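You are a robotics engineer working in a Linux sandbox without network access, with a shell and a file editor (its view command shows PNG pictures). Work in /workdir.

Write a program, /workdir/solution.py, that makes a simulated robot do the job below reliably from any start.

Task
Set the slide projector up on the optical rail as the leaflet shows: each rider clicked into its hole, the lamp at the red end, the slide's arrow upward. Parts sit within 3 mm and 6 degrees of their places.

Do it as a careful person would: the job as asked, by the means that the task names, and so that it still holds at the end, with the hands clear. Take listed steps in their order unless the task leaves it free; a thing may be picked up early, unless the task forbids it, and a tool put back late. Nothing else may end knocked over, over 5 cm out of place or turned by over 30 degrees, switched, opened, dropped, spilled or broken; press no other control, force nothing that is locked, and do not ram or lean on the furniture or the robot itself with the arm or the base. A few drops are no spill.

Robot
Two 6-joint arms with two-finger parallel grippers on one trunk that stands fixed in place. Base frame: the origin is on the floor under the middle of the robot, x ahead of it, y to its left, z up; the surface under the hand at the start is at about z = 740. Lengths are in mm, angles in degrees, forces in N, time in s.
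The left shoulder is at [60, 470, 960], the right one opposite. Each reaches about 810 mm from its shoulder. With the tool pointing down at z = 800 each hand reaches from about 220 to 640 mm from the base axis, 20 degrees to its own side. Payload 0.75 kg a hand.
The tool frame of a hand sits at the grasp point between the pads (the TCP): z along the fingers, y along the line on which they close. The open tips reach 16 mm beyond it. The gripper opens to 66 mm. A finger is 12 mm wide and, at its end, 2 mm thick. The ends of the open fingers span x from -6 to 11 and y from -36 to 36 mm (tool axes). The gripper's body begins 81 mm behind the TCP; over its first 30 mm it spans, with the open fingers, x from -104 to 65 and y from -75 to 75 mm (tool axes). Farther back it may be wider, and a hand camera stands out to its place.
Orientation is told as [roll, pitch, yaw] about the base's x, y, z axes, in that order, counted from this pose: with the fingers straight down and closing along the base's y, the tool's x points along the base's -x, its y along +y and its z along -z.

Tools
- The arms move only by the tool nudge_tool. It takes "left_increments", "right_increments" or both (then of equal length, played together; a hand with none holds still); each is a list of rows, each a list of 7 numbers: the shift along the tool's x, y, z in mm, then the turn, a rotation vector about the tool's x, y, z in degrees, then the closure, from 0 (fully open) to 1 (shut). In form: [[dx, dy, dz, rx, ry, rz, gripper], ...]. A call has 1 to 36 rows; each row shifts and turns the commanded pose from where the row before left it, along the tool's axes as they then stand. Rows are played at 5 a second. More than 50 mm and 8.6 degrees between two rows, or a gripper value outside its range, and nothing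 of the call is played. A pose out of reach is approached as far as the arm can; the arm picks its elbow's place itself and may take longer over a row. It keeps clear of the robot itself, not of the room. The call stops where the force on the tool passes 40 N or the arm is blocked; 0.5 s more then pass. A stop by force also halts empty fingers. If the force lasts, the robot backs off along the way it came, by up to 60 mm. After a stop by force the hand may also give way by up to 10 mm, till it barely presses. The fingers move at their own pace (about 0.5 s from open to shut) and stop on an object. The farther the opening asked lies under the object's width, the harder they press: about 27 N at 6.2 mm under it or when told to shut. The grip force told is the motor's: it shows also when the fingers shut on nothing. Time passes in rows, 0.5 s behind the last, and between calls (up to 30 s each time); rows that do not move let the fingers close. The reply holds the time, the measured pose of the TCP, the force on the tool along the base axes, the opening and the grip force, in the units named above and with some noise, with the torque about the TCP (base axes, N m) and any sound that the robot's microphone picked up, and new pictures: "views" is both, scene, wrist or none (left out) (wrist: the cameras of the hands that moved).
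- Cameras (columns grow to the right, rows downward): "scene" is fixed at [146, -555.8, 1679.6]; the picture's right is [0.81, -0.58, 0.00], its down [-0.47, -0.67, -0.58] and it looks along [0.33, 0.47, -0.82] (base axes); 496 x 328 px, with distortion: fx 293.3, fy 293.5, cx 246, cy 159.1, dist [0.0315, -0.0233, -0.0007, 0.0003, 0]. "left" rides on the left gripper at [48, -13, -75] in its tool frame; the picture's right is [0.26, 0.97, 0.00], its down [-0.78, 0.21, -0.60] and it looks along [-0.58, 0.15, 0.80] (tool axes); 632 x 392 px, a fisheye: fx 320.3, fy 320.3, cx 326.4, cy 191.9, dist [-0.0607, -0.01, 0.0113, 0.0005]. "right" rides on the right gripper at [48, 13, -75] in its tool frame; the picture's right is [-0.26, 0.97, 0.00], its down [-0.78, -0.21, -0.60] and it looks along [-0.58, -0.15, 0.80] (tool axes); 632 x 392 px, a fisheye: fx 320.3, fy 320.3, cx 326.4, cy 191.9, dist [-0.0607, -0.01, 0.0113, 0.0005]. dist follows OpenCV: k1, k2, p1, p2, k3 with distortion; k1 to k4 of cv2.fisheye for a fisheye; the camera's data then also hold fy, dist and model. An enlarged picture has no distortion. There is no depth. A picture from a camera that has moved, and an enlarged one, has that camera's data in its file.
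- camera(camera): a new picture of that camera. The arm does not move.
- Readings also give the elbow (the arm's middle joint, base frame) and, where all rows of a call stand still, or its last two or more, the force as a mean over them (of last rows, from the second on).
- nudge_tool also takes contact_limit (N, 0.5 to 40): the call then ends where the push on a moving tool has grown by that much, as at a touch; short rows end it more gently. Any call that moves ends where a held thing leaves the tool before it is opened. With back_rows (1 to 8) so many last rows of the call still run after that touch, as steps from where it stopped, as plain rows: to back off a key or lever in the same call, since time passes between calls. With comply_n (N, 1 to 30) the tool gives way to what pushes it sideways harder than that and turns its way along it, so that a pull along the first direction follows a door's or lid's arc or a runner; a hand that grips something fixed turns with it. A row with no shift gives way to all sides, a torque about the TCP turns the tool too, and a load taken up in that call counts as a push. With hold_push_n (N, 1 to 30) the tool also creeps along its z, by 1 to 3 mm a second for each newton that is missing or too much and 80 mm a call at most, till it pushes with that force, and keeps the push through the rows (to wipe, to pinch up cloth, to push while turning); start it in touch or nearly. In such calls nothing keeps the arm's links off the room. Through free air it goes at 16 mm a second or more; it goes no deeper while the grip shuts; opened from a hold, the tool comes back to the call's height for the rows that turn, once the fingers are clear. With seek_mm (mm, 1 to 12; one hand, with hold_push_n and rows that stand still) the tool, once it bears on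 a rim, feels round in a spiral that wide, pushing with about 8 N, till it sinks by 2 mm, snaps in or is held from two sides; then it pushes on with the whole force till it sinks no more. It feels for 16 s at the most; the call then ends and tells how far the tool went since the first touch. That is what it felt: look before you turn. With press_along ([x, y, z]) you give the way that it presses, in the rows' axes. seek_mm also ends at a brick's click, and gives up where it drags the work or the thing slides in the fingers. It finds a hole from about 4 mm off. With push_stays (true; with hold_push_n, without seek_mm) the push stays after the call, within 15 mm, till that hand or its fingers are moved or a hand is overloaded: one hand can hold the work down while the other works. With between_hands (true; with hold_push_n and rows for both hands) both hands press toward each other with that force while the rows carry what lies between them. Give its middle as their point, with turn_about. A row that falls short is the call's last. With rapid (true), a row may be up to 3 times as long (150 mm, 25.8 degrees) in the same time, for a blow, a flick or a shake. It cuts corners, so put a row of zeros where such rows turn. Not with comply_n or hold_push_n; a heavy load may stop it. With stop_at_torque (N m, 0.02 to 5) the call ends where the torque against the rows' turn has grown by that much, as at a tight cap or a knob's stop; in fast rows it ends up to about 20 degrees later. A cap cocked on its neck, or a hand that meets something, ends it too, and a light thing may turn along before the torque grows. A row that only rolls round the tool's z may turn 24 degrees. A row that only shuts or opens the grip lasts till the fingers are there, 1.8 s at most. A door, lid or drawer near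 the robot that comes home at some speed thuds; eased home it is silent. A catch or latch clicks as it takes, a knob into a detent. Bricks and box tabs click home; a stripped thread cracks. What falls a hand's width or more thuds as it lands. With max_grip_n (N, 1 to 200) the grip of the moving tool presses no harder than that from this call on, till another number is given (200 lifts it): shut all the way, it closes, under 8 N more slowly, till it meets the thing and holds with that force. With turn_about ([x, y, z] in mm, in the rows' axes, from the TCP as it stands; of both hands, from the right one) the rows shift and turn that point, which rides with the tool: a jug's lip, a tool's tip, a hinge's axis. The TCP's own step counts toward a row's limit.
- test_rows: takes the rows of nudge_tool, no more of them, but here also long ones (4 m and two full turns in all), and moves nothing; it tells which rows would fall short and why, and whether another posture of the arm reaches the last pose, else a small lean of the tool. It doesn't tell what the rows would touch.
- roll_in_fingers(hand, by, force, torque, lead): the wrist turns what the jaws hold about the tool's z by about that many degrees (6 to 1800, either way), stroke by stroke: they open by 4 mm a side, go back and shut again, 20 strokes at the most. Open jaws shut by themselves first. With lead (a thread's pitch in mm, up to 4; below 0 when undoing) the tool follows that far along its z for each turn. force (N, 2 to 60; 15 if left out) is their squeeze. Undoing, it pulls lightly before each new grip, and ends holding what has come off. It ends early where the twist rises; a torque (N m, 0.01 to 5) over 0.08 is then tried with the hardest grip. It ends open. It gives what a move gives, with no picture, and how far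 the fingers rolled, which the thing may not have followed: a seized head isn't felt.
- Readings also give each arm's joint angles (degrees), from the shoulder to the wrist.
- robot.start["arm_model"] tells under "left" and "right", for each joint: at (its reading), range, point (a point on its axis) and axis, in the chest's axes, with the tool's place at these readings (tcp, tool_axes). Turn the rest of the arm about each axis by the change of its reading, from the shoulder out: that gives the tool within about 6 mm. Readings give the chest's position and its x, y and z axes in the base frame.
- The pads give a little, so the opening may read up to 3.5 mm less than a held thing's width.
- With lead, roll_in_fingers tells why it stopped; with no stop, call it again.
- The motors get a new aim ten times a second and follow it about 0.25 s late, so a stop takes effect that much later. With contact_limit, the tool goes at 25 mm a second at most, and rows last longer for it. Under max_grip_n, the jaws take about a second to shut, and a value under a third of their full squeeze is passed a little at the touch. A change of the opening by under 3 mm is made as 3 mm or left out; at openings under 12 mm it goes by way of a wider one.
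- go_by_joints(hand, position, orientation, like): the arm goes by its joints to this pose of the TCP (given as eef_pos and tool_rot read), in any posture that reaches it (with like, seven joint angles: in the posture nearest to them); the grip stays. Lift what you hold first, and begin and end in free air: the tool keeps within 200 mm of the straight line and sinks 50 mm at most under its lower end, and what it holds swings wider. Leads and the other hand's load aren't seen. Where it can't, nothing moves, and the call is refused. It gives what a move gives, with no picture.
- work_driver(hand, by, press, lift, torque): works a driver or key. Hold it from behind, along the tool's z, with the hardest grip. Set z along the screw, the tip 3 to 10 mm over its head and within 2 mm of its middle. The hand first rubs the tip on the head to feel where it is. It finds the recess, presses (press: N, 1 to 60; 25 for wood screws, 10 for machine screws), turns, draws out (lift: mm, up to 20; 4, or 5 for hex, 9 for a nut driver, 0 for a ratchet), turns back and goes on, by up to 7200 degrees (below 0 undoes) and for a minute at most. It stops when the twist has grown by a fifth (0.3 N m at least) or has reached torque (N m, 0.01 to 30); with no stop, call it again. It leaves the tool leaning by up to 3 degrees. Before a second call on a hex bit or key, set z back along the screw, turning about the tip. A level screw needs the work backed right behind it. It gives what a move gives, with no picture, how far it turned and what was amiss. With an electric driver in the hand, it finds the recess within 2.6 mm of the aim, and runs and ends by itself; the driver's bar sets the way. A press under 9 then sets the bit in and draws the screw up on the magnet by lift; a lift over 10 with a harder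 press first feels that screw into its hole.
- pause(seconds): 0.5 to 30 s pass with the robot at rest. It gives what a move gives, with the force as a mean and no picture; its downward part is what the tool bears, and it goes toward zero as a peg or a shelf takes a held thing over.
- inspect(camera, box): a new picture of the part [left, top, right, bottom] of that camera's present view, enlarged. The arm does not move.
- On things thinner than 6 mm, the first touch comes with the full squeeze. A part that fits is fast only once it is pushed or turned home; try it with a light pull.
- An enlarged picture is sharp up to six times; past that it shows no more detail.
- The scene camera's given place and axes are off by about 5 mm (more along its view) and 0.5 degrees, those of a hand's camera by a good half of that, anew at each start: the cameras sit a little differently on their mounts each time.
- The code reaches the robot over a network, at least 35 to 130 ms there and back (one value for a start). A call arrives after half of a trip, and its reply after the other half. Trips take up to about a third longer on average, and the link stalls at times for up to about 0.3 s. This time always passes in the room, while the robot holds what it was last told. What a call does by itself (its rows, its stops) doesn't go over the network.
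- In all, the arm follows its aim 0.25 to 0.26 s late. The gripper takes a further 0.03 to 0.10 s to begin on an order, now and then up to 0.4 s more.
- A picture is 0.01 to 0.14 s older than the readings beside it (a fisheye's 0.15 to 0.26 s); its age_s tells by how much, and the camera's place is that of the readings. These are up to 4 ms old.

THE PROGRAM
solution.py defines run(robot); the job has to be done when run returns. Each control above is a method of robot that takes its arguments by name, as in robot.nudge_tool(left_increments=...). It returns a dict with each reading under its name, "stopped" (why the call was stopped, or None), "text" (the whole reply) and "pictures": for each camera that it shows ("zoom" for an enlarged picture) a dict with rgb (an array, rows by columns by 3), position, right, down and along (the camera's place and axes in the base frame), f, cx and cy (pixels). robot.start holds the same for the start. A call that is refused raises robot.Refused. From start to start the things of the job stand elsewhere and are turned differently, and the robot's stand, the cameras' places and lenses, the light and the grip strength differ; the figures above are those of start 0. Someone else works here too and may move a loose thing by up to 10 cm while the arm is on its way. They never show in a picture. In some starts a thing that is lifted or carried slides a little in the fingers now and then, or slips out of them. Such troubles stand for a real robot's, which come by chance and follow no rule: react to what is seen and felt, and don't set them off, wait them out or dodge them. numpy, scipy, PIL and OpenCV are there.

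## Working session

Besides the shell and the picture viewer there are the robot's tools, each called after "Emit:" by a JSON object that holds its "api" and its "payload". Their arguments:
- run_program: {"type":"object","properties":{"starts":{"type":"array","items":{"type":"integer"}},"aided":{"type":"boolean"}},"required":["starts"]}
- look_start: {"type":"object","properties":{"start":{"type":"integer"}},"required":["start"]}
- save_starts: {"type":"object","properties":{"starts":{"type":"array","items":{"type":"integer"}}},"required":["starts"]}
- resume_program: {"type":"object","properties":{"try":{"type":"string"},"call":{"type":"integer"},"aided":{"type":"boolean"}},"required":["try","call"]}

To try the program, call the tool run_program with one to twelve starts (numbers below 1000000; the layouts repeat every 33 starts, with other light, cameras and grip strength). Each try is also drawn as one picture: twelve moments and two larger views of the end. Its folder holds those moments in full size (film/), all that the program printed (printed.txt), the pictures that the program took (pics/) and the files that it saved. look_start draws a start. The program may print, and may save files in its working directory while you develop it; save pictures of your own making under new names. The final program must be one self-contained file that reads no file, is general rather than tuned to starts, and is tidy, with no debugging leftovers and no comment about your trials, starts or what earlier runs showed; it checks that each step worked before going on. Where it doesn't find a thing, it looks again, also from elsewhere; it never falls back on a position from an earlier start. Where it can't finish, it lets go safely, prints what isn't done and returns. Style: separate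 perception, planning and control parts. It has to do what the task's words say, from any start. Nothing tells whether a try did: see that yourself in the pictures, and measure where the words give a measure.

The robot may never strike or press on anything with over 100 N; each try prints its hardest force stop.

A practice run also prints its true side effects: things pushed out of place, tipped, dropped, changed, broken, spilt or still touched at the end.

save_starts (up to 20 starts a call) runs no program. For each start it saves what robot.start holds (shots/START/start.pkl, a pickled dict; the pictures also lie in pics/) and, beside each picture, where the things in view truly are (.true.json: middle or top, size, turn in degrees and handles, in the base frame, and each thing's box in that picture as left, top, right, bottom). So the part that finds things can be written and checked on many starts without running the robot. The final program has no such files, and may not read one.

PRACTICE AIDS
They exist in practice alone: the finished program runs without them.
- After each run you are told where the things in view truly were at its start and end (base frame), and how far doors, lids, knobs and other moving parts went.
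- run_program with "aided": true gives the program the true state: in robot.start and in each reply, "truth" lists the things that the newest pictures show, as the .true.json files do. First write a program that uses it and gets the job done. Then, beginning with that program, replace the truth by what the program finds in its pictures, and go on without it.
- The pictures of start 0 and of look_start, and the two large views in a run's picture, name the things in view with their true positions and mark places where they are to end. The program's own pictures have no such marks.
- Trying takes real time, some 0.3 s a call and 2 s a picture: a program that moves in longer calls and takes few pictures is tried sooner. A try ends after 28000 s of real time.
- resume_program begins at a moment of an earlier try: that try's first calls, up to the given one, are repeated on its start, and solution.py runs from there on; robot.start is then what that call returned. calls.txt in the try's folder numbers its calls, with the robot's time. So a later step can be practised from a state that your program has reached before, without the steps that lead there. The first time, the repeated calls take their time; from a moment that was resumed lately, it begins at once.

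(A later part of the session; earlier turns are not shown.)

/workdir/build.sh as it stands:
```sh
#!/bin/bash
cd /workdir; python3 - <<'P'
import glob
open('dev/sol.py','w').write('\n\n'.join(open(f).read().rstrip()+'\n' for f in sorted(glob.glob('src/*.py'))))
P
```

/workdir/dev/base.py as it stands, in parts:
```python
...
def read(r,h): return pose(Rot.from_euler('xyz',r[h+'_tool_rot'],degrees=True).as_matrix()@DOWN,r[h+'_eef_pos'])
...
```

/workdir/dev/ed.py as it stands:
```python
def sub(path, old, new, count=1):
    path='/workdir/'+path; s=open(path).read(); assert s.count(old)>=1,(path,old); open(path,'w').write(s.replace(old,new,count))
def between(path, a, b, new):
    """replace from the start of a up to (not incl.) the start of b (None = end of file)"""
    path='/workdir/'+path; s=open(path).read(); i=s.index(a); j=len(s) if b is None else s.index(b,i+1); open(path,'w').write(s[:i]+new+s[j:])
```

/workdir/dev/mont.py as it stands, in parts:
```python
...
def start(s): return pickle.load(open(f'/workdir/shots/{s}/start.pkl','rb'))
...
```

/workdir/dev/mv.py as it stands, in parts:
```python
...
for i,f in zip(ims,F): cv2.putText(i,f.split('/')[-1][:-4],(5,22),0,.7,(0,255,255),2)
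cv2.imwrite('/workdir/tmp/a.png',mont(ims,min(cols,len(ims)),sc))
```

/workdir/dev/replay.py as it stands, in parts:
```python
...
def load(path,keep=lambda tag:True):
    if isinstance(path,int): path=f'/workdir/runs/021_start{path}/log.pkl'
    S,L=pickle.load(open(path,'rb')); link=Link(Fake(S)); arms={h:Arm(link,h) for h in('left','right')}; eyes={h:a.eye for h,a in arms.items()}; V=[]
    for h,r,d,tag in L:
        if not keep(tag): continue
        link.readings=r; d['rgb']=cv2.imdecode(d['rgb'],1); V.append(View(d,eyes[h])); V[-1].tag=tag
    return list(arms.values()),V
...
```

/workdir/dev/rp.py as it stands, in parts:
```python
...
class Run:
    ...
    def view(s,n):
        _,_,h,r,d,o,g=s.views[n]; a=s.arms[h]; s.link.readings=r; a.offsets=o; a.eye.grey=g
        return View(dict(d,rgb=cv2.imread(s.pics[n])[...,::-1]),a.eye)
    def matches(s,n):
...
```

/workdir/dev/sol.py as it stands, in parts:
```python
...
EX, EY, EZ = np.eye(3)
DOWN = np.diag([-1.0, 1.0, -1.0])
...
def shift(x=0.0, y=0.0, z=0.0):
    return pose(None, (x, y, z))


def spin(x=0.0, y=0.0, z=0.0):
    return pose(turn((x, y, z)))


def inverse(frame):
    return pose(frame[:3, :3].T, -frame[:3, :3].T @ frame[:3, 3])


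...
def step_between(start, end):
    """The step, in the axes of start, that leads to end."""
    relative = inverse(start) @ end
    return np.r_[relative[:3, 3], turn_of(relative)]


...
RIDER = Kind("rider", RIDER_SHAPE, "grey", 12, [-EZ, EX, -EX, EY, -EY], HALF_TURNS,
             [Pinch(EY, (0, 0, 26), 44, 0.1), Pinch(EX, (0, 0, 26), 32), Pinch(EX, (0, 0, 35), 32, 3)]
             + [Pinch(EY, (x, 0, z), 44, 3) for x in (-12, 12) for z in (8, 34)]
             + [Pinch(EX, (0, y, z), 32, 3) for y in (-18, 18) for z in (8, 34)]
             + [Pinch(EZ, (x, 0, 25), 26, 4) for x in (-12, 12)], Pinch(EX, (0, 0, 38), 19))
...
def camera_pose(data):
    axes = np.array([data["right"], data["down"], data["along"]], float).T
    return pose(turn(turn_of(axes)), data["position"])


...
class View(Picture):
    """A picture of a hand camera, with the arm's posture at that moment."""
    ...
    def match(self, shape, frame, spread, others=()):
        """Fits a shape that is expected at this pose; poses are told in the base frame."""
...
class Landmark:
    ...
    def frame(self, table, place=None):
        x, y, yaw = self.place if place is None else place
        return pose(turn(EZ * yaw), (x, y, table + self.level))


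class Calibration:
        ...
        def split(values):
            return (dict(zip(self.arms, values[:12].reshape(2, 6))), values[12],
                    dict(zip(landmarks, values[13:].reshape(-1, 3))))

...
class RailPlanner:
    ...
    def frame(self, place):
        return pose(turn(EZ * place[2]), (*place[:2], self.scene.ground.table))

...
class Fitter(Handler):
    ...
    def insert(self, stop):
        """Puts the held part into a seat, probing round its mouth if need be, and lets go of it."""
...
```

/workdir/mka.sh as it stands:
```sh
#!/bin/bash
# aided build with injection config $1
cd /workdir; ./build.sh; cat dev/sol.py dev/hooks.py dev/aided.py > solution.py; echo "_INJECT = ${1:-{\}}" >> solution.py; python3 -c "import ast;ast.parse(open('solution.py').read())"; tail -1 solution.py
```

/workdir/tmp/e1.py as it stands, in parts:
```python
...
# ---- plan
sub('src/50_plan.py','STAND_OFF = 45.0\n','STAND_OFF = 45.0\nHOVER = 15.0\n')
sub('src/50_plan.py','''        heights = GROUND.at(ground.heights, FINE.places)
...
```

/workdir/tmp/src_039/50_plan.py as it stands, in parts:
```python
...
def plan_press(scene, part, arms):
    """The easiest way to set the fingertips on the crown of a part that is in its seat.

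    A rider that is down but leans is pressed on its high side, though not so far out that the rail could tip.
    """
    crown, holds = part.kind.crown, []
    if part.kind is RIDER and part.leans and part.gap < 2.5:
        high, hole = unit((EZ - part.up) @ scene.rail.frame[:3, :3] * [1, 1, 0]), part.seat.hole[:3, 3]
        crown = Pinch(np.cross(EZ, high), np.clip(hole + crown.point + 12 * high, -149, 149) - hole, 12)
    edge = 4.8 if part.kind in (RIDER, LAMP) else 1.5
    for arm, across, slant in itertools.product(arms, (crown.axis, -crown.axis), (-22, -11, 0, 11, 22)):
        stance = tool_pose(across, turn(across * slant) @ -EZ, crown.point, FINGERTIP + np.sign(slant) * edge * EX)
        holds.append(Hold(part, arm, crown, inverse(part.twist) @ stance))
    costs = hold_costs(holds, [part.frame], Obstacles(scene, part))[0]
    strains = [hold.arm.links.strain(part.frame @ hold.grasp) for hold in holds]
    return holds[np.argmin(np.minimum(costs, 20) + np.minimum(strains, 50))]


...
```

Emit:
{"api": "resume_program", "payload": {"try": "040_start299", "call": 369, "aided": true}}

```text
start 299: the program ran to its end; ended at 557 s after 31 calls; force stops 0; side effects: optics rider4 is still touched; picture: runs/046_start299/film.png
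truly, at the start (base frame, mm): optical rail middle [486.0, -28.0, 757.0], turned 82.0 degrees; green lamp house middle [446.0, 555.0, 767.0], turned 70.0 degrees; black mount holder middle [603.0, 217.0, 787.0], turned -90.0 degrees; black mount holder middle [603.0, 292.0, 787.0], turned -90.0 degrees; black mount holder middle [622.0, -308.0, 787.0], turned -92.0 degrees; white screen middle [602.0, -462.0, 805.0], turned -92.0 degrees; yellow filter middle [603.0, 372.0, 774.0], turned -90.0 degrees; blue condenser lens middle [427.0, -456.0, 774.0], turned -92.0 degrees; orange arrow slide middle [430.0, -376.0, 774.0], turned -92.0 degrees; grey rider middle [344.0, 193.0, 768.0], turned -25.0 degrees; grey rider middle [443.0, 299.0, 768.0], turned 176.0 degrees; grey rider middle [319.0, 357.0, 763.0], turned 99.0 degrees; grey rider middle [346.0, -297.0, 763.0], turned 40.0 degrees; grey rider middle [454.0, -253.0, 765.0], turned 176.0 degrees; left optics parts board middle [503.0, 292.0, 753.0], turned -90.0 degrees; right optics parts board middle [520.0, -380.0, 753.0], turned -92.0 degrees
truly, at the end (base frame, mm): optical rail middle [409.0, -81.0, 757.0], turned -83.0 degrees; green lamp house middle [446.0, 555.0, 767.0], turned 70.0 degrees; black mount holder middle [603.0, 217.0, 787.0], turned -90.0 degrees; black mount holder middle [603.0, 292.0, 787.0], turned -90.0 degrees; black mount holder middle [622.0, -308.0, 787.0], turned -92.0 degrees; white screen middle [602.0, -462.0, 805.0], turned -92.0 degrees; yellow filter middle [603.0, 372.0, 774.0], turned -90.0 degrees; blue condenser lens middle [427.0, -456.0, 774.0], turned -92.0 degrees; orange arrow slide middle [430.0, -376.0, 774.0], turned -92.0 degrees; red projection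 lens middle [580.0, -382.0, 774.0], turned -92.0 degrees; grey rider middle [400.0, -12.0, 781.0], turned -81.0 degrees; grey rider middle [406.0, -63.0, 782.0], turned 98.0 degrees; grey rider middle [415.0, -126.0, 781.0], turned -83.0 degrees; grey rider middle [427.0, -222.0, 782.0], turned 97.0 degrees; right optics parts board middle [520.0, -380.0, 753.0], turned -92.0 degrees; left optics parts board middle [503.0, 292.0, 753.0], turned -90.0 degrees
start [420.7, -217.9, 822.1] [1.9, -13.4, 6.0] [0.7, 1.1, 28.0] 19.1 None [] [([427.0, -223.0, 785.0], 3, [765.0, 805.0])]
anchor [420.7, -218.1, 822.5] [1.9, -13.5, 6.0] [-2.5, -1.1, 11.8] 19.1 None [] [([427.0, -223.0, 785.0], 3, [765.0, 805.0])]
at [ 0.06157503 12.01503933  0.38876872]
+y 14 [433.4, -216.2, 822.5] [1.5, -12.5, 6.3] [3.3, 2.2, 11.9] 19.1 None [] [([428.0, -223.0, 785.0], 1, [765.0, 804.0])]
+y 24 [433.2, -216.2, 822.0] [1.5, -12.4, 6.3] [4.0, 3.4, 19.8] 19.1 None [] [([427.0, -223.0, 784.0], 2, [765.0, 804.0])]
+y 32 [433.2, -216.6, 821.4] [1.8, -12.3, 6.0] [3.4, 2.1, 24.9] 19.1 None [] [([427.0, -223.0, 784.0], 2, [764.0, 804.0])]
+y 36 [433.1, -216.6, 820.5] [1.9, -12.2, 5.9] [5.5, 3.3, 29.2] 19.1 None [] [([427.0, -223.0, 783.0], 2, [763.0, 803.0])]
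+y 38 [433.2, -216.8, 820.1] [2.0, -12.1, 5.9] [6.0, 3.0, 29.6] 19.1 None [] [([427.0, -223.0, 783.0], 2, [763.0, 803.0])]
at [  0.48540586 -12.08391455  -2.83462687]
-y 14 [411.2, -218.4, 818.5] [-1.0, -6.1, 6.0] [2.8, 0.8, 8.4] 19.1 None [] [([427.0, -223.0, 783.0], 2, [763.0, 803.0])]
-y 24 [410.8, -217.4, 817.5] [-0.7, -6.0, 6.0] [1.2, 1.2, 19.3] 19.5 None [] [([427.0, -223.0, 783.0], 4, [762.0, 803.0])]
-y 32 [410.6, -217.4, 816.7] [-0.7, -6.0, 6.0] [2.6, 2.5, 29.1] 19.5 None [] [([427.0, -223.0, 783.0], 4, [762.0, 804.0])]
-y 36 [410.6, -217.4, 816.5] [-0.7, -6.0, 5.9] [0.3, 0.2, 32.0] 19.1 None [] [([427.0, -222.0, 783.0], 4, [762.0, 803.0])]
-y 38 [410.6, -217.3, 816.5] [-0.7, -6.0, 5.9] [4.4, 3.4, 36.1] 19.1 None [] [([427.0, -222.0, 782.0], 4, [762.0, 803.0])]
at [ 0.74955849 -2.10006253 -1.79855689]
0 14 [420.5, -218.5, 817.5] [-3.7, -0.6, 5.9] [1.9, 0.5, 4.1] 19.1 None [] [([427.0, -222.0, 782.0], 4, [762.0, 803.0])]
0 24 [420.6, -218.3, 817.1] [-3.6, -0.6, 5.9] [4.2, 2.9, 21.1] 18.8 None [] [([427.0, -222.0, 782.0], 4, [762.0, 803.0])]
0 32 [420.8, -217.8, 816.8] [-3.5, -0.7, 5.9] [1.9, 0.6, 28.0] 18.8 None [] [([427.0, -222.0, 782.0], 4, [762.0, 803.0])]
0 36 [421.0, -217.7, 816.6] [-3.4, -0.8, 5.9] [1.0, 0.2, 34.7] 18.8 None [] [([427.0, -222.0, 782.0], 4, [762.0, 803.0])]
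0 38 [421.3, -217.9, 816.5] [-3.1, -0.7, 5.9] [4.6, 2.2, 34.3] 18.8 None [] [([427.0, -222.0, 782.0], 3, [762.0, 803.0])]
```

```bash
cd /workdir && cp keep/solution_040.py solution.py; cat dev/rp.py; sed -n 1,80p src/25_eye.py
```

```text
"""replay of hook logs"""
from replay import *
class Run:
    def __init__(s,pat):
        s.d=glob.glob(f'/workdir/runs/{pat}*')[0]; s.start,s.log=pickle.load(open(s.d+'/log.pkl','rb'))
        s.link=Link(Fake(s.start)); s.arms={h:Arm(s.link,h) for h in('left','right')}
        s.views={e[1]:e for e in s.log if e[0]=='view'}
        pics=[f for f in sorted(glob.glob(s.d+'/pics/*.png'),key=lambda f:int(f.split('/')[-1].split('_')[0])) if not f.split('/')[-1].startswith('000') and 'scene' not in f]
        s.pics=dict(zip(s.views,pics))
    def view(s,n):
        _,_,h,r,d,o,g=s.views[n]; a=s.arms[h]; s.link.readings=r; a.offsets=o; a.eye.grey=g
        return View(dict(d,rgb=cv2.imread(s.pics[n])[...,::-1]),a.eye)
    def matches(s,n):
        R=[]
        for e in s.log:
            if e[0]=='match' and e[1]==n:
                if isinstance(e[2],str): sh=next(k.shape for k in KINDS.values() if k.name==e[2])
                else: sh=Shape([]); sh.low,sh.high,sh.edges=e[2][0],e[2][1],e[2][2].astype(float)
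                O=[]
                for l,h,g in e[5]: o=Shape([]); o.low,o.high=l,h; O.append((o,g))
                R.append(types.SimpleNamespace(shape=sh,frame=e[3],spread=e[4],others=O,fit=e[6],support=e[7],name=e[2] if isinstance(e[2],str) else 'assembly'))
        return R
def overlay(v,items,k=1,box=None,gain=1):
    im=np.clip(v.rgb[...,::-1]*float(gain),0,255).astype(np.uint8); o=np.zeros(2)
    if box: im=im[box[1]:box[3],box[0]:box[2]]; o=np.array(box[:2])
    im=cv2.resize(im,None,fx=k,fy=k,interpolation=cv2.INTER_CUBIC); B=inverse(v.camera)
    for j,(sh,F,O) in enumerate(items):
        _,px,n,sp=visible_edges(v,sh,B@F,[(a,B@b) for a,b in O]); c=[(0,255,0),(0,0,255),(255,0,255),(0,255,255)][j%4]
        for p,t in zip(px-o,n[:,::-1]*[-1,1]*np.maximum(sp[:,None]*.15,.5)):
            a,b=((p-t+.5)*k-.5)*16,((p+t+.5)*k-.5)*16; cv2.line(im,tuple(map(int,a)),tuple(map(int,b)),c,1,cv2.LINE_AA,4)
    return im
np.set_printoptions(precision=2,suppress=True,linewidth=200)
class View(Picture):
    """A picture of a hand camera, with the arm's posture at that moment."""

    def __init__(self, data, eye):
        super().__init__(data)
        self.eye, self.joints = eye, eye.arm.joints
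        cover_fingers(self, eye.mount, eye.arm.opening)

    @property
    def camera(self):
        return self.eye.arm.links.forward(self.joints + self.eye.arm.offsets) @ self.eye.mount

    def colours_at(self, points):
        """The colours at these points (base frame), counted from the table's, and which are in view."""
        colours, seen = self.sample(self.colours, apply(inverse(self.camera), points))
        return colours - self.eye.grey, seen

    def match(self, shape, frame, spread, others=()):
        """Fits a shape that is expected at this pose; poses are told in the base frame."""
        camera = self.camera
        back = inverse(camera)
        expected, others = back @ frame, [(other, back @ other_frame) for other, other_frame in others]
        spread = np.diag(np.square(spread)) if np.ndim(spread) == 1 else spread
        middle = apply(expected, shape.middle)
        aside = (np.eye(3) - np.outer(unit(middle), unit(middle))) @ expected[:3, :3] @ np.hstack(
            [np.eye(3), np.radians(np.cross(np.eye(3), shape.middle)).T])
        gain = spread @ aside.T @ np.linalg.inv(aside @ spread @ aside.T + 0.1 * np.eye(3))
        scale = np.repeat([1, np.radians(shape.radius)], 3)
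        sizes, ways = np.linalg.eigh((spread - gain @ aside @ spread) * np.outer(scale, scale))
        counts = [min(int(np.sqrt(size) * 0.7), most) for size, most in zip(sizes[4:], (1, 4))]
        tries = [expected @ step_pose(ways[:, 4:] @ (np.sqrt(sizes[4:]) * steps * 2.5 / np.add(counts, 0.7)) / scale)
                 for steps in itertools.product(*(range(-count, count + 1) for count in counts))]
        reach = np.degrees(np.arctan2(2.2 * np.sqrt(np.trace(aside @ spread @ aside.T)), length(middle)))
        starts = [expected]
        for _, tried, slide in search_shape(self.shrunk(1.6 * length(middle)), shape, tries, min(reach, 12), others):
            spot = apply(tried, shape.middle)
            starts.append(tried @ step_pose(gain @ (slide @ spot - spot)))
        fits = [fit_shape([self], shape, start, spread, others, length(middle) / 70, expected) for start in starts]
        steps = [step_between(expected, fit.frame) for fit in fits]
        best = fits[np.argmax([fit.support * fit.count / (fit.count + 6) - 0.003 * step @ np.linalg.solve(spread, step)
                               for fit, step in zip(fits, steps)])]
        best.frame = camera @ best.frame
        return best


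class Eye:
    """The camera on one hand."""

    def __init__(self, arm):
        self.arm = arm
        data = arm.link.robot.start["pictures"][arm.name]
        self.lens = Picture(data)
        nominal = inverse(arm.read_pose) @ camera_pose(data)
        found = find_camera_mount(self.lens, nominal, arm.opening)
        self.mount = nominal if found is None else found
        self.grey = np.array([5.0, 0.0, 0.0])

    @property
    def pose(self):
        return self.arm.pose @ self.mount

    def glance(self):
        return View(self.arm.link.call("camera", camera=self.arm.name)["pictures"][self.arm.name], self)

    def study(self, points, margin):
        """An enlarged picture of these points with a margin in mm."""
        seen = apply(inverse(self.pose), np.reshape(points, (-1, 3)))
        pixels = np.clip(self.lens.project(seen), 0, self.lens.size)
        half = np.ptp(pixels, axis=0).max() / 2 + margin * self.lens.focal / length(seen).mean()
        half = np.clip(half, 50, self.lens.size.min() / 2)
        middle = np.clip((pixels.min(0) + pixels.max(0)) / 2, half, self.lens.size - half)
        box = np.rint([*(middle - half), *(middle + half)]).astype(int).tolist()
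        return View(self.arm.link.call("inspect", camera=self.arm.name, box=box)["pictures"]["zoom"], self)


class Landmark:
    """Something that stands level and still, a known height above the table."""

    def __init__(self, frame, level):
        self.place = np.array([*frame[:2, 3], heading(frame[:3, 0])])
```

```bash
cd /workdir/dev && cat > t60.py <<'E'
from rp import *
import json
R=Run('041_start299'); v0=R.view(328); a=R.arms['right']
d0=R.start['pictures']['right']; R.link.readings=R.start
nominal=inverse(a.read_pose)@camera_pose(d0)
ms=R.matches(328)
_,_,h,r,d,o,g=R.views[328]
asm,rid=ms[0],ms[-1]
ims=[]
for n in (396,400,415,417,432,434,447,449,465,802,816,833,847,863,878,882):
    c=json.load(open(f'../keep/040_start299/pics/{n}_zoom.json')); c['rgb']=cv2.imread(f'../keep/040_start299/pics/{n}_zoom.png')[...,::-1]
    P=camera_pose(c)@inverse(nominal)
    rr=dict(r); rr['right_eef_pos']=P[:3,3]; rr['right_tool_rot']=Rotation.from_matrix(P[:3,:3]@DOWN).as_euler('xyz',degrees=True); rr['right_grip_width']=66 if n!=396 else 48
    R.link.readings=rr; v=View(c,a.eye)
    guess=shift(17,3,0)@asm.fit@spin(z=4)
    f=v.match(asm.shape,guess,[5,5,1.5,.4,.4,1.5],[(RIDER.shape,shift(z=4)@guess)])
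    fit=v.match(RIDER.shape,shift(z=2)@f.frame,[1,1,4,2,2,2],[(asm.shape,f.frame)])
    print(n,f'{f.support:.2f} {fit.support:.2f}',step_between(f.frame,fit.frame),'high',np.degrees((EZ-fit.frame[:3,2])@f.frame[:3,:2]))
E
python3 t60.py; cat t30.py | head -30
```

```text
396 0.95 0.77 [-0.08  0.06  4.7   3.13  0.02 -0.33] high [0.07 3.11]
400 0.96 0.88 [-0.02  0.43  3.86  3.    0.26 -0.12] high [-0.12  2.99]
415 0.94 0.79 [-0.1   0.35  3.84  3.54  0.42 -0.14] high [-0.3   3.52]
417 0.96 0.85 [-0.    0.52  3.53  3.51  0.37 -0.23] high [-0.23  3.48]
432 0.94 0.77 [-0.05  0.33  3.74  3.82  0.57 -0.28] high [-0.46  3.83]
434 0.93 0.87 [-0.25  0.52  3.14  3.77  0.59 -0.41] high [-0.57  3.72]
447 0.94 0.79 [-0.03  0.32  3.6   3.54  0.01 -0.28] high [0.08 3.53]
449 0.95 0.86 [-0.01  0.34  3.55  3.44  0.09 -0.37] high [0.05 3.48]
465 0.95 0.75 [-0.05  0.43  3.23  3.69  0.16 -0.18] high [-0.05  3.69]
802 0.96 0.86 [-0.03  0.41  2.84  2.25  0.13 -0.26] high [0.02 2.19]
816 0.94 0.76 [-0.1   0.41  2.64  3.4   0.64 -0.28] high [-0.53  3.39]
833 0.93 0.86 [-0.17  0.6   2.29  3.36  0.68 -0.28] high [-0.61  3.32]
847 0.94 0.77 [-0.07  0.35  2.66  3.31  0.35 -0.36] high [-0.23  3.3 ]
863 0.96 0.84 [-0.04  0.41  2.44  3.21  0.36 -0.46] high [-0.21  3.19]
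878 0.92 0.77 [-0.23  0.38  2.39  3.2   0.92 -0.3 ] high [-0.81  3.18]
882 0.84 0.86 [-0.03  0.13  2.66  2.91  0.33 -0.74] high [-0.37  3.09]
import re,glob,numpy as np,sys
np.set_printoptions(precision=1,suppress=True,linewidth=200)
vec=lambda s:np.array([float(v) for v in s.split()])
for f in sorted(glob.glob(f'../runs/{sys.argv[1]}/dbg.txt')):
    L=open(f).read().split('\n'); cur=None
    for l in L:
        m=re.search(r'plan rider .* held .*-> rider at station (\d) +(\w+) pinch (\d) slant (\S+) q \[(.*)\]',l)
        if m: cur=dict(st=m[1],arm=m[2],pinch=m[3],slant=m[4],q=vec(m[5]),leans=[],snap=None)
        if not cur: continue
        if 'offer' in l: cur['leans']=[]; cur['off']=vec(re.search(r'\[([^\]]*)\] F',l[20:])[1])
        m=re.search(r'lean (\S+) \[(.*?)\] F \[(.*?)\]',l)
        if m and 'done' not in cur: cur['leans'].append((float(m[1]),vec(m[2]),vec(m[3])))
        if 'heard: snap' in l: cur['snap']=len(cur['leans'])
        if '  home True' in l: cur['done']=1
        if 'TRUE rider' in l:
            m=re.search(r'rid%s \[(.*?)\] t(\d+)'%cur['st'],l)
            P=np.array([e[1] for e in cur['leans']]); sh=np.array([60,470 if cur['arm']=='left' else -470]); r=P[0,:2]-sh; R=np.linalg.norm(r); r/=R
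            d=P[-2]-P[0]; F=cur['leans'][-2][2]
            print(f.split('/')[2][9:],cur['st'],cur['arm'][0],'p'+cur['pinch'],'sl%3s'%cur['slant'],'R%.0f'%R,'q4 %3.0f'%cur['q'][3],'n',len(P),'snap',cur['snap'],'F %.0f/%.0f'%(cur['leans'][-2][0],F[2]),'rad %.1f tan %.1f'%(d[:2]@r,r[0]*d[1]-r[1]*d[0]),'d',d,'|', 't'+(m[2] if m else '0'), 'z%d'%round(vec(m[1])[2]) if m else '')
            cur=None
```

```bash
cd /workdir/dev && grep -n "SEATED" hooks.py | head -3; cat > t61.py <<'E'
import re,glob,numpy as np,sys
np.set_printoptions(precision=2,suppress=True,linewidth=200)
vec=lambda s:np.array([float(v) for v in s.split()])
rows=[]
for f in sorted(glob.glob('../runs/0[34]*/dbg.txt')+glob.glob('../runs/029*/dbg.txt')):
    L=open(f).read().split('\n'); cur=None; hist={}
    for l in L:
        m=re.search(r'plan rider .* held .*-> rider at station (\d) +(\w+) pinch (\d+) slant (\S+) q \[(.*)\]',l)
        if m: cur=dict(st=m[1],arm=m[2],pinch=m[3],slant=float(m[4]),leans=[])
        m=re.search(r'SEATED rider at station (\d) gap (\S+) (clicked)? ?lean \[(.*)\]',l)
        if m:
            hist.setdefault(m[1],[]).append((m[2],'C' if m[3] else '-',vec(m[4]).round(1).tolist()))
            if cur and cur['leans']:
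                P=cur['leans'][-1][1]; sh=np.array([60,470 if cur['arm']=='left' else -470]); r=P[:2]-sh; R=np.linalg.norm(r); r/=R; t=np.array([-r[1],r[0]])
                F=max(cur['leans'],key=lambda e:e[2][2])[2]; le=vec(m[4])
                rows.append([R,cur['slant'],int(cur['pinch']),le@r,le@t,le[0],le[1],F[:2]@r,F[:2]@t,F[2],bool(m[3])])
            cur=None
        if not cur: continue
        m=re.search(r' lean (\d+) \[(.*?)\] F \[(.*?)\]',l)
        if m: cur['leans'].append((float(m[1]),vec(m[2]),vec(m[3])))
    for k,h in hist.items():
        if len(h)>1: print(f.split('/')[2],k,h)
A=np.array(rows); print(len(A)); print('R slant pinch lr lt lx ly Fr Ft Fz click'); print(A.mean(0)); print(A.std(0))
print(np.corrcoef(A.T)[[3,5]])
for lo,hi in ((300,430),(430,480),(480,530),(530,700)):
    m=(A[:,0]>lo)&(A[:,0]<=hi); print(lo,hi,m.sum(),A[m].mean(0))
E
python3 t61.py
```

```text
54:_wrap(Fitter, 'confirm', after=lambda r, h, arm, part: _p('SEATED', part.seat.name, 'gap %.1f' % part.gap, 'clicked' * part.clicked, 'lean', np.degrees(part.up @ h.scene.rail.frame[:3, :2])))
029_start190 3 [('0.7', '-', [-2.3, -1.5]), ('-0.4', '-', [-0.4, 0.1]), ('-0.4', '-', [-0.6, 0.1])]
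029_start197 4 [('0.0', 'C', [0.8, -1.1]), ('0.0', 'C', [0.0, -0.1])]
029_start231 3 [('0.3', '-', [-1.5, -1.4]), ('0.0', 'C', [0.2, -1.1])]
029_start233 3 [('0.8', '-', [-0.9, -1.3]), ('0.0', 'C', [0.7, -0.8])]
029_start234 2 [('0.0', 'C', [-2.1, -0.5]), ('0.0', 'C', [-0.4, 0.3])]
029_start235 5 [('0.0', 'C', [-0.2, -1.6]), ('0.0', 'C', [0.0, -0.2])]
029_start236 3 [('0.0', 'C', [-1.5, -0.4]), ('0.0', 'C', [-0.3, -0.3])]
029_start237 2 [('0.0', 'C', [-1.4, -0.6]), ('0.0', 'C', [-0.1, 0.3])]
030_start238 4 [('0.0', 'C', [0.4, -1.4]), ('0.0', 'C', [-0.4, 0.1])]
030_start239 5 [('0.0', 'C', [-2.0, 0.6]), ('0.0', 'C', [1.3, -0.4]), ('0.0', 'C', [-0.1, -0.1])]
030_start240 3 [('0.0', 'C', [-0.7, -1.3]), ('0.0', 'C', [-0.3, -0.3])]
030_start240 5 [('0.0', 'C', [-1.2, 0.9]), ('0.0', 'C', [-0.1, -0.4])]
030_start241 3 [('0.0', 'C', [-0.8, -1.1]), ('0.0', 'C', [0.1, -0.2])]
030_start241 5 [('0.0', 'C', [0.9, -1.5]), ('0.0', 'C', [0.4, -0.2])]
030_start242 3 [('0.0', 'C', [-1.3, -1.2]), ('0.0', 'C', [0.3, 0.5])]
030_start243 3 [('0.0', 'C', [-1.5, 0.8]), ('0.0', 'C', [1.8, -0.8]), ('0.0', 'C', [0.1, -0.2])]
030_start244 3 [('0.0', 'C', [1.1, -0.9]), ('0.0', 'C', [0.2, -0.1])]
030_start246 1 [('0.0', 'C', [-1.0, -0.9]), ('0.0', 'C', [0.1, -0.5])]
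030_start248 3 [('0.0', 'C', [0.0, -1.7]), ('0.0', 'C', [0.1, -0.1])]
030_start249 3 [('0.0', 'C', [-1.9, -0.5]), ('0.0', 'C', [-0.3, -0.4])]
034_start250 1 [('0.0', 'C', [-0.5, 1.4]), ('0.0', 'C', [-0.2, -0.2])]
034_start251 3 [('0.0', 'C', [-0.3, -1.5]), ('0.0', 'C', [-0.0, -0.1])]
034_start252 1 [('0.0', 'C', [-1.3, -0.3]), ('0.0', 'C', [-0.2, -0.8])]
034_start252 3 [('0.0', 'C', [-1.4, -1.2]), ('0.0', 'C', [-0.2, -0.4])]
034_start252 5 [('0.0', 'C', [1.6, -0.7]), ('0.0', 'C', [0.4, -0.0])]
034_start259 5 [('0.0', 'C', [-1.6, 0.6]), ('0.0', 'C', [0.5, -0.6])]
034_start261 3 [('0.0', 'C', [-1.4, -1.3]), ('0.0', 'C', [0.2, -0.3])]
035_start251 3 [('0.0', 'C', [-1.5, -0.5]), ('0.0', 'C', [1.7, 0.2]), ('0.0', 'C', [0.0, -0.7])]
035_start261 3 [('0.0', 'C', [-1.2, -1.1]), ('0.0', 'C', [-0.0, -0.2])]
035_start262 3 [('0.7', '-', [-1.2, -1.9]), ('0.0', 'C', [1.2, -0.4])]
035_start265 2 [('5.1', '-', [6.6, -0.1]), ('0.0', 'C', [-0.2, -0.1])]
035_start265 3 [('3.7', '-', [4.3, -1.1]), ('2.4', '-', [-0.7, -3.1]), ('0.0', 'C', [-0.6, -0.0])]
035_start265 4 [('0.0', 'C', [2.1, -0.1]), ('0.0', 'C', [0.2, 0.1])]
035_start266 1 [('0.0', 'C', [-1.5, 0.8]), ('0.0', 'C', [-0.3, -0.1])]
035_start266 5 [('3.3', '-', [4.3, -0.5]), ('2.4', '-', [1.5, -3.0]), ('0.0', 'C', [-0.3, -0.2])]
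035_start267 2 [('0.0', 'C', [-0.9, -1.0]), ('0.0', 'C', [-0.2, 0.2])]
036_start269 2 [('0.0', 'C', [-0.5, 1.4]), ('0.0', 'C', [-0.3, -0.4])]
036_start270 3 [('0.8', '-', [-2.4, -1.0]), ('0.0', 'C', [1.3, -1.0]), ('0.0', 'C', [-0.1, -0.4])]
036_start271 1 [('0.0', 'C', [-1.4, -0.3]), ('0.0', 'C', [-0.2, -0.1])]
036_start271 3 [('0.0', 'C', [-1.5, 0.0]), ('0.0', 'C', [0.1, 0.1])]
036_start272 4 [('0.0', 'C', [-1.4, 0.8]), ('0.0', 'C', [0.2, -0.7])]
036_start273 3 [('0.0', 'C', [-0.5, -1.5]), ('0.0', 'C', [-0.2, -0.3])]
036_start274 5 [('0.0', 'C', [2.1, -0.8]), ('0.0', 'C', [-0.2, -0.7])]
036_start275 3 [('0.7', '-', [-1.6, -2.1]), ('0.0', 'C', [0.9, -0.4])]
036_start276 5 [('0.0', 'C', [0.2, -1.3]), ('0.0', 'C', [0.3, -0.3])]
289
R slant pinch lr lt lx ly Fr Ft Fz click
[516.37  10.29   0.65  -0.03  -0.38  -0.21  -0.28   3.7   -0.06  26.14   0.97]
[72.36 10.15  0.57  0.59  0.8   0.84  0.55  4.01  0.69  3.16  0.17]
[[ 0.27  0.07 -0.03  1.   -0.09  0.62 -0.33  0.1  -0.03  0.09 -0.38]
 [-0.14 -0.09  0.24  0.62  0.1   1.   -0.07 -0.06  0.01  0.05 -0.17]]
300 430 41 [397.1   12.27   0.78  -0.19   0.15  -0.25  -0.01   1.36  -0.08  25.63   0.98]
430 480 47 [455.98  10.7    0.83  -0.19  -0.29   0.01  -0.28   2.75  -0.12  25.45   1.  ]
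480 530 75 [506.57   8.01   0.75  -0.07  -0.24  -0.04  -0.17   3.02  -0.01  26.26   0.99]
530 700 126 [583.54  10.86   0.49   0.1   -0.68  -0.38  -0.44   5.23  -0.06  26.5    0.94]
```

```bash
cd /workdir && python3 - <<'E'
import sys
sys.path.insert(0,'dev')
from ed import sub
sub('src/50_plan.py','A rider that is down but leans is pressed','A rider that leans is pressed')
sub('src/50_plan.py','if part.kind is RIDER and part.leans and part.gap < 2.5:','if part.kind is RIDER and part.leans:')
E
./build.sh
grep -h "Trying again" runs/03[04567]_*/printed.txt runs/040_*/printed.txt | sed 's/row [0-9]*//; s/station [0-9]/station N/' | cut -c1-130 | sort | uniq -c | sort -rn; for r in 292 295 302; do cp -r runs/040_start$r keep/; done; ls keep/040_start302/pics | grep png | tail -75 | tr '\n' ' ' | fold -w 200
```

```text
     47 Trying again: the left arm fell short of its aim: out of reach.
      9 Trying again: the right arm fell short of its aim: stopped in  (right hand): the arm was blocked (forearm on something outside); t
      9 Trying again: the rider is not where it was.
      9 Trying again: injected drop.
      6 Trying again: the right arm fell short of its aim: stopped in  (right hand): the held thing left the tool; the commanded pose is n
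      4 Trying again: the right arm fell short of its aim: stopped in  (right hand): the arm was blocked; the commanded pose is now the me
      4 Trying again: the fingers did not close right on the lamp.
      3 Trying again: the rail is not where it was.
      2 Trying again: the screen at station N is not in its seat.
      2 Trying again: the left arm fell short of its aim: stopped in  (left hand): the held thing left the tool; the commanded pose is now
      1 Trying again: the right arm fell short of its aim: stopped in  (right hand): the force on the tool passed its limit at 44 N (the r
      1 Trying again: the rider at station N is not where it was.
      1 Trying again: the rider at station N is not in its seat.
      1 Trying again: the place of the rider at station N is hidden.
      1 Trying again: the lamp is not where it was.
      1 Trying again: the holder could not be brought to its place as it was held.
      1 Trying again: the fingers did not close right on the rider.
      1 Trying again: the fingers did not close right on the red lens.
      1 Trying again: go_by_joints was refused: it found no way there; nothing moved.
399_zoom.png 401_right.png 403_zoom.png 409_zoom.png 418_zoom.png 422_zoom.png 432_zoom.png 435_right.png 437_zoom.png 443_zoom.png 454_zoom.png 458_zoom.png 461_zoom.png 463_right.png 465_right.png 4
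67_zoom.png 471_zoom.png 482_zoom.png 484_right.png 486_zoom.png 493_zoom.png 500_zoom.png 505_zoom.png 515_zoom.png 517_right.png 519_zoom.png 527_zoom.png 537_zoom.png 541_zoom.png 543_zoom.png 545_
right.png 547_right.png 549_zoom.png 554_zoom.png 564_zoom.png 566_right.png 568_zoom.png 573_zoom.png 580_zoom.png 585_zoom.png 595_zoom.png 597_right.png 599_zoom.png 606_zoom.png 617_zoom.png 623_z
oom.png 633_zoom.png 635_left.png 637_zoom.png 644_zoom.png 657_zoom.png 660_zoom.png 670_zoom.png 672_right.png 674_zoom.png 684_zoom.png 693_zoom.png 696_zoom.png 706_zoom.png 708_right.png 710_zoom
.png 719_zoom.png 729_zoom.png 731_zoom.png 741_zoom.png 743_right.png 745_zoom.png 751_zoom.png 761_zoom.png 763_right.png 765_zoom.png 767_zoom.png 770_zoom.png 772_zoom.png 774_zoom.png 
```

```bash
cd /workdir && cat > dev/mont.py <<'E'
import glob,json,cv2,numpy as np,sys
d=sys.argv[1]; out=[]
for n in sys.argv[2:]:
    im=cv2.imread(glob.glob(f'{d}/pics/{int(n):03d}_*.png')[0]);H,W=im.shape[:2]
    M=cv2.getRotationMatrix2D((W/2,H/2),0,(380 if W>1.3*H else 330)/max(H,W)); M[:,2]+=np.array([165,165])-[W/2,H/2]
    t=cv2.warpAffine(im,M,(330,330)); cv2.putText(t,str(n),(3,15),0,.5,(0,255,255)); out.append(t)
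C=4; out+=[out[0]*0]*(-len(out)%C)
cv2.imwrite('/workdir/tmp/a.png',np.vstack([np.hstack(out[i:i+C]) for i in range(0,len(out),C)]))
E
python3 dev/mont.py keep/040_start302 515 517 519 527 537 541 543 545 547 549 554 564 566 568 573 580
```

```text
(no output)
```

View /workdir/tmp/a.png

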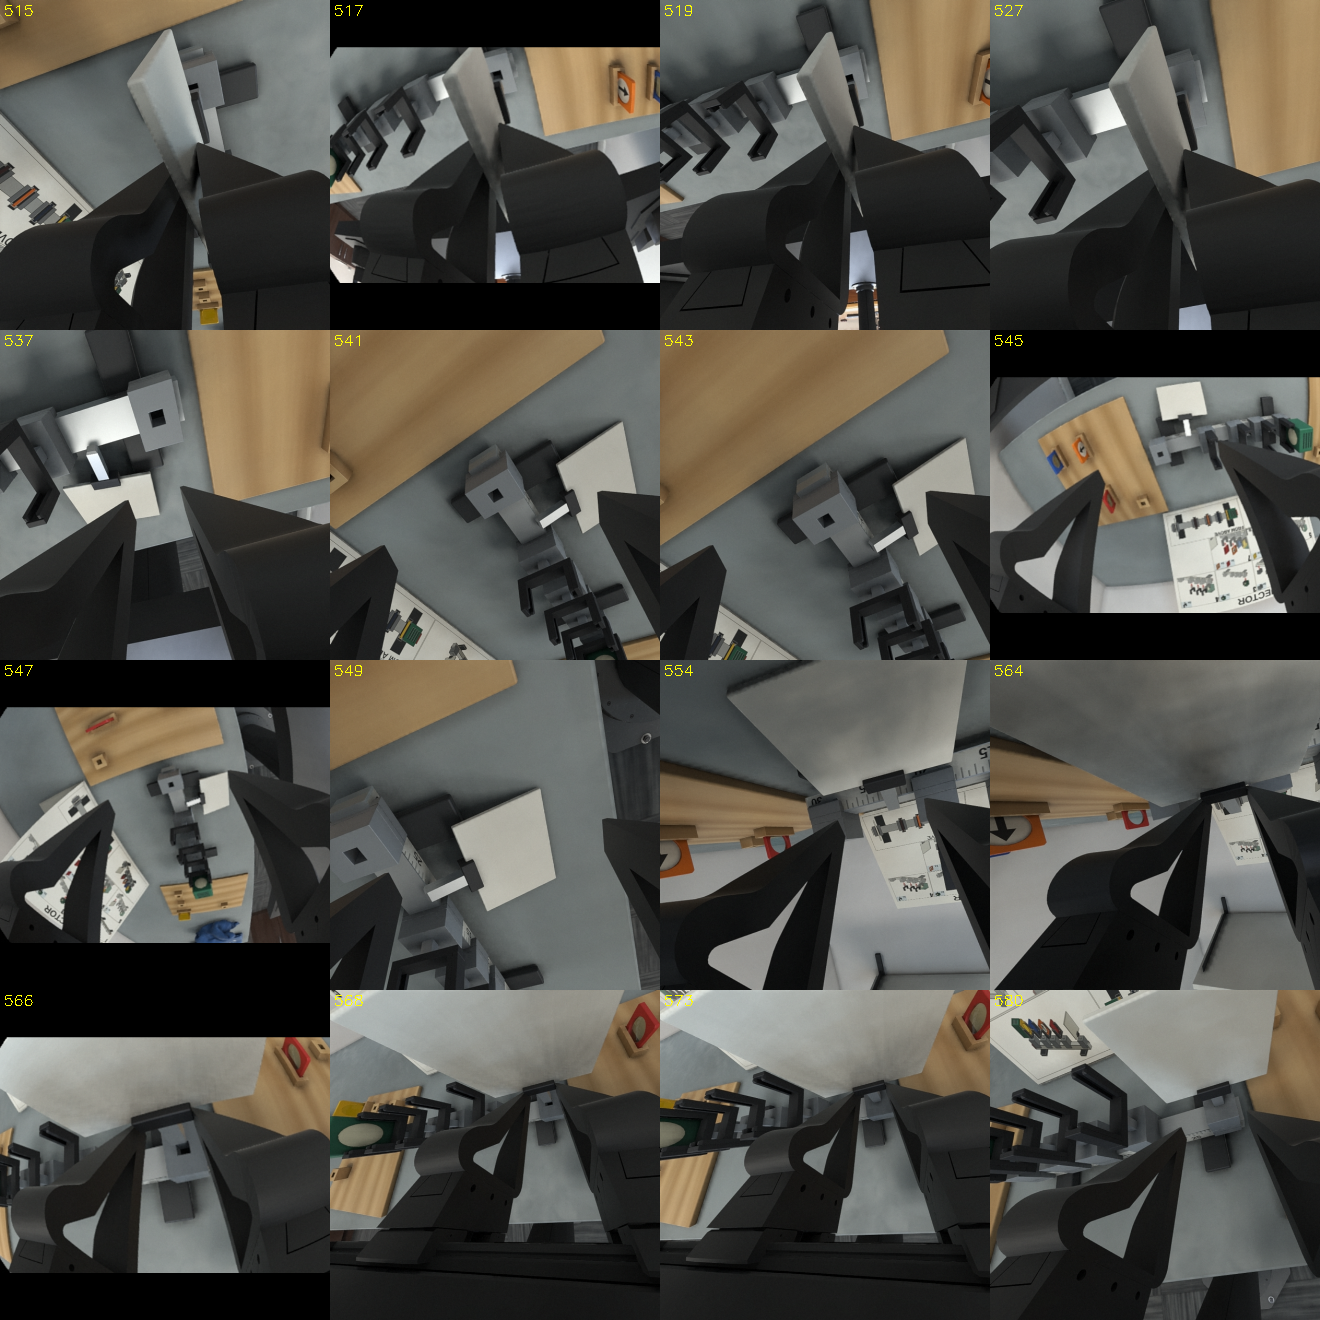

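```bash
cd /workdir && python3 dev/mont.py keep/040_start302 422 432 435 437 443 454 458 467 471 482 484 486 493 500 505 515; ./mka.sh
```

```text
_INJECT = {}
```

View /workdir/tmp/a.png

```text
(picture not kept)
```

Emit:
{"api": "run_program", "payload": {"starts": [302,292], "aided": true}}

```text
start 302: the program ran to its end; ended at 859 s after 676 calls; force stops 0; side effects: none; picture: runs/047_start302/film.png
truly, at the start (base frame, mm): optical rail middle [425.0, 4.0, 757.0], turned -91.0 degrees; green lamp house middle [357.0, 420.0, 784.0], turned -90.0 degrees; black mount holder middle [537.0, 299.0, 787.0], turned -97.0 degrees; black mount holder middle [547.0, 374.0, 787.0], turned -97.0 degrees; black mount holder middle [553.0, -227.0, 787.0], turned -90.0 degrees; white screen middle [538.0, -382.0, 805.0], turned -90.0 degrees; yellow filter middle [557.0, 453.0, 774.0], turned -97.0 degrees; blue condenser lens middle [363.0, -382.0, 774.0], turned -90.0 degrees; orange arrow slide middle [363.0, -302.0, 774.0], turned -90.0 degrees; red projection lens middle [513.0, -302.0, 774.0], turned -90.0 degrees; grey rider middle [302.0, 158.0, 759.0], turned -51.0 degrees; grey rider middle [383.0, 302.0, 768.0], turned -85.0 degrees; grey rider middle [309.0, 350.0, 768.0], turned -14.0 degrees; grey rider middle [289.0, -130.0, 759.0], turned 99.0 degrees; grey rider middle [454.0, -245.0, 768.0], turned -101.0 degrees; left optics parts board middle [448.0, 386.0, 753.0], turned -97.0 degrees
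truly, at the end (base frame, mm): optical rail middle [350.0, -33.0, 757.0], turned -91.0 degrees; green lamp house middle [352.0, 101.0, 826.0], turned -90.0 degrees; black mount holder middle [351.0, 37.0, 818.0], turned -91.0 degrees; black mount holder middle [350.0, -15.0, 818.0], turned -92.0 degrees; black mount holder middle [349.0, -78.0, 818.0], turned -91.0 degrees; white screen middle [347.0, -176.0, 836.0], turned -91.0 degrees; yellow filter middle [352.0, 81.0, 847.0], turned -90.0 degrees; blue condenser lens middle [352.0, 37.0, 847.0], turned -91.0 degrees; orange arrow slide middle [350.0, -15.0, 847.0], turned -92.0 degrees; red projection lens middle [350.0, -78.0, 847.0], turned -91.0 degrees; grey rider middle [350.0, -15.0, 781.0], turned -91.0 degrees; grey rider middle [352.0, 102.0, 781.0], turned -90.0 degrees; grey rider middle [349.0, -78.0, 781.0], turned -91.0 degrees; grey rider middle [351.0, 37.0, 781.0], turned 90.0 degrees; grey rider middle [347.0, -176.0, 781.0], turned -92.0 degrees; left optics parts board middle [449.0, 386.0, 753.0], turned -98.0 degrees
Trying again: the rider is not where it was.
END 14
The projector is set up.
troubles 1 calls 676

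start 292: the program ran to its end; ended at 827 s after 678 calls; force stops 0; side effects: none; picture: runs/047_start292/film.png
truly, at the start (base frame, mm): optical rail middle [470.0, -30.0, 757.0], turned -96.0 degrees; green lamp house middle [476.0, 545.0, 767.0], turned 113.0 degrees; black mount holder middle [525.0, 209.0, 787.0], turned -91.0 degrees; black mount holder middle [526.0, 284.0, 787.0], turned -91.0 degrees; black mount holder middle [549.0, -284.0, 787.0], turned -93.0 degrees; white screen middle [526.0, -438.0, 805.0], turned -93.0 degrees; yellow filter middle [527.0, 364.0, 774.0], turned -91.0 degrees; blue condenser lens middle [351.0, -429.0, 774.0], turned -93.0 degrees; orange arrow slide middle [355.0, -349.0, 774.0], turned -93.0 degrees; red projection lens middle [505.0, -357.0, 774.0], turned -93.0 degrees; grey rider middle [328.0, 219.0, 768.0], turned -71.0 degrees; grey rider middle [450.0, 182.0, 768.0], turned 82.0 degrees; grey rider middle [316.0, 285.0, 768.0], turned 157.0 degrees; grey rider middle [280.0, -262.0, 763.0], turned 126.0 degrees; grey rider middle [393.0, -262.0, 768.0], turned 5.0 degrees; left optics parts board middle [426.0, 285.0, 753.0], turned -91.0 degrees
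truly, at the end (base frame, mm): optical rail middle [359.0, -72.0, 757.0], turned -91.0 degrees; green lamp house middle [363.0, 61.0, 827.0], turned -92.0 degrees; black mount holder middle [360.0, -54.0, 818.0], turned -91.0 degrees; black mount holder middle [361.0, -2.0, 818.0], turned -92.0 degrees; black mount holder middle [358.0, -117.0, 818.0], turned -92.0 degrees; white screen middle [356.0, -215.0, 836.0], turned -91.0 degrees; yellow filter middle [363.0, 41.0, 847.0], turned -92.0 degrees; blue condenser lens middle [361.0, -2.0, 847.0], turned -92.0 degrees; orange arrow slide middle [360.0, -54.0, 847.0], turned -91.0 degrees; red projection lens middle [359.0, -117.0, 847.0], turned -92.0 degrees; grey rider middle [359.0, -54.0, 781.0], turned -91.0 degrees; grey rider middle [362.0, 63.0, 782.0], turned 89.0 degrees; grey rider middle [361.0, -2.0, 781.0], turned 89.0 degrees; grey rider middle [356.0, -215.0, 781.0], turned 89.0 degrees; grey rider middle [358.0, -117.0, 781.0], turned 88.0 degrees; right optics parts board middle [446.0, -353.0, 753.0], turned -93.0 degrees
END 14 hou1 [0.4 1.1 1. ] t2 fil1 [0.4 1.5 0. ] t1 rid1 [-0.5  0.   1. ] t2 scr5 [-0.5  0.1  0. ] t1 rid5 [-0.5  0.1  0. ] t1
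The projector is set up.
troubles 0 calls 678
```

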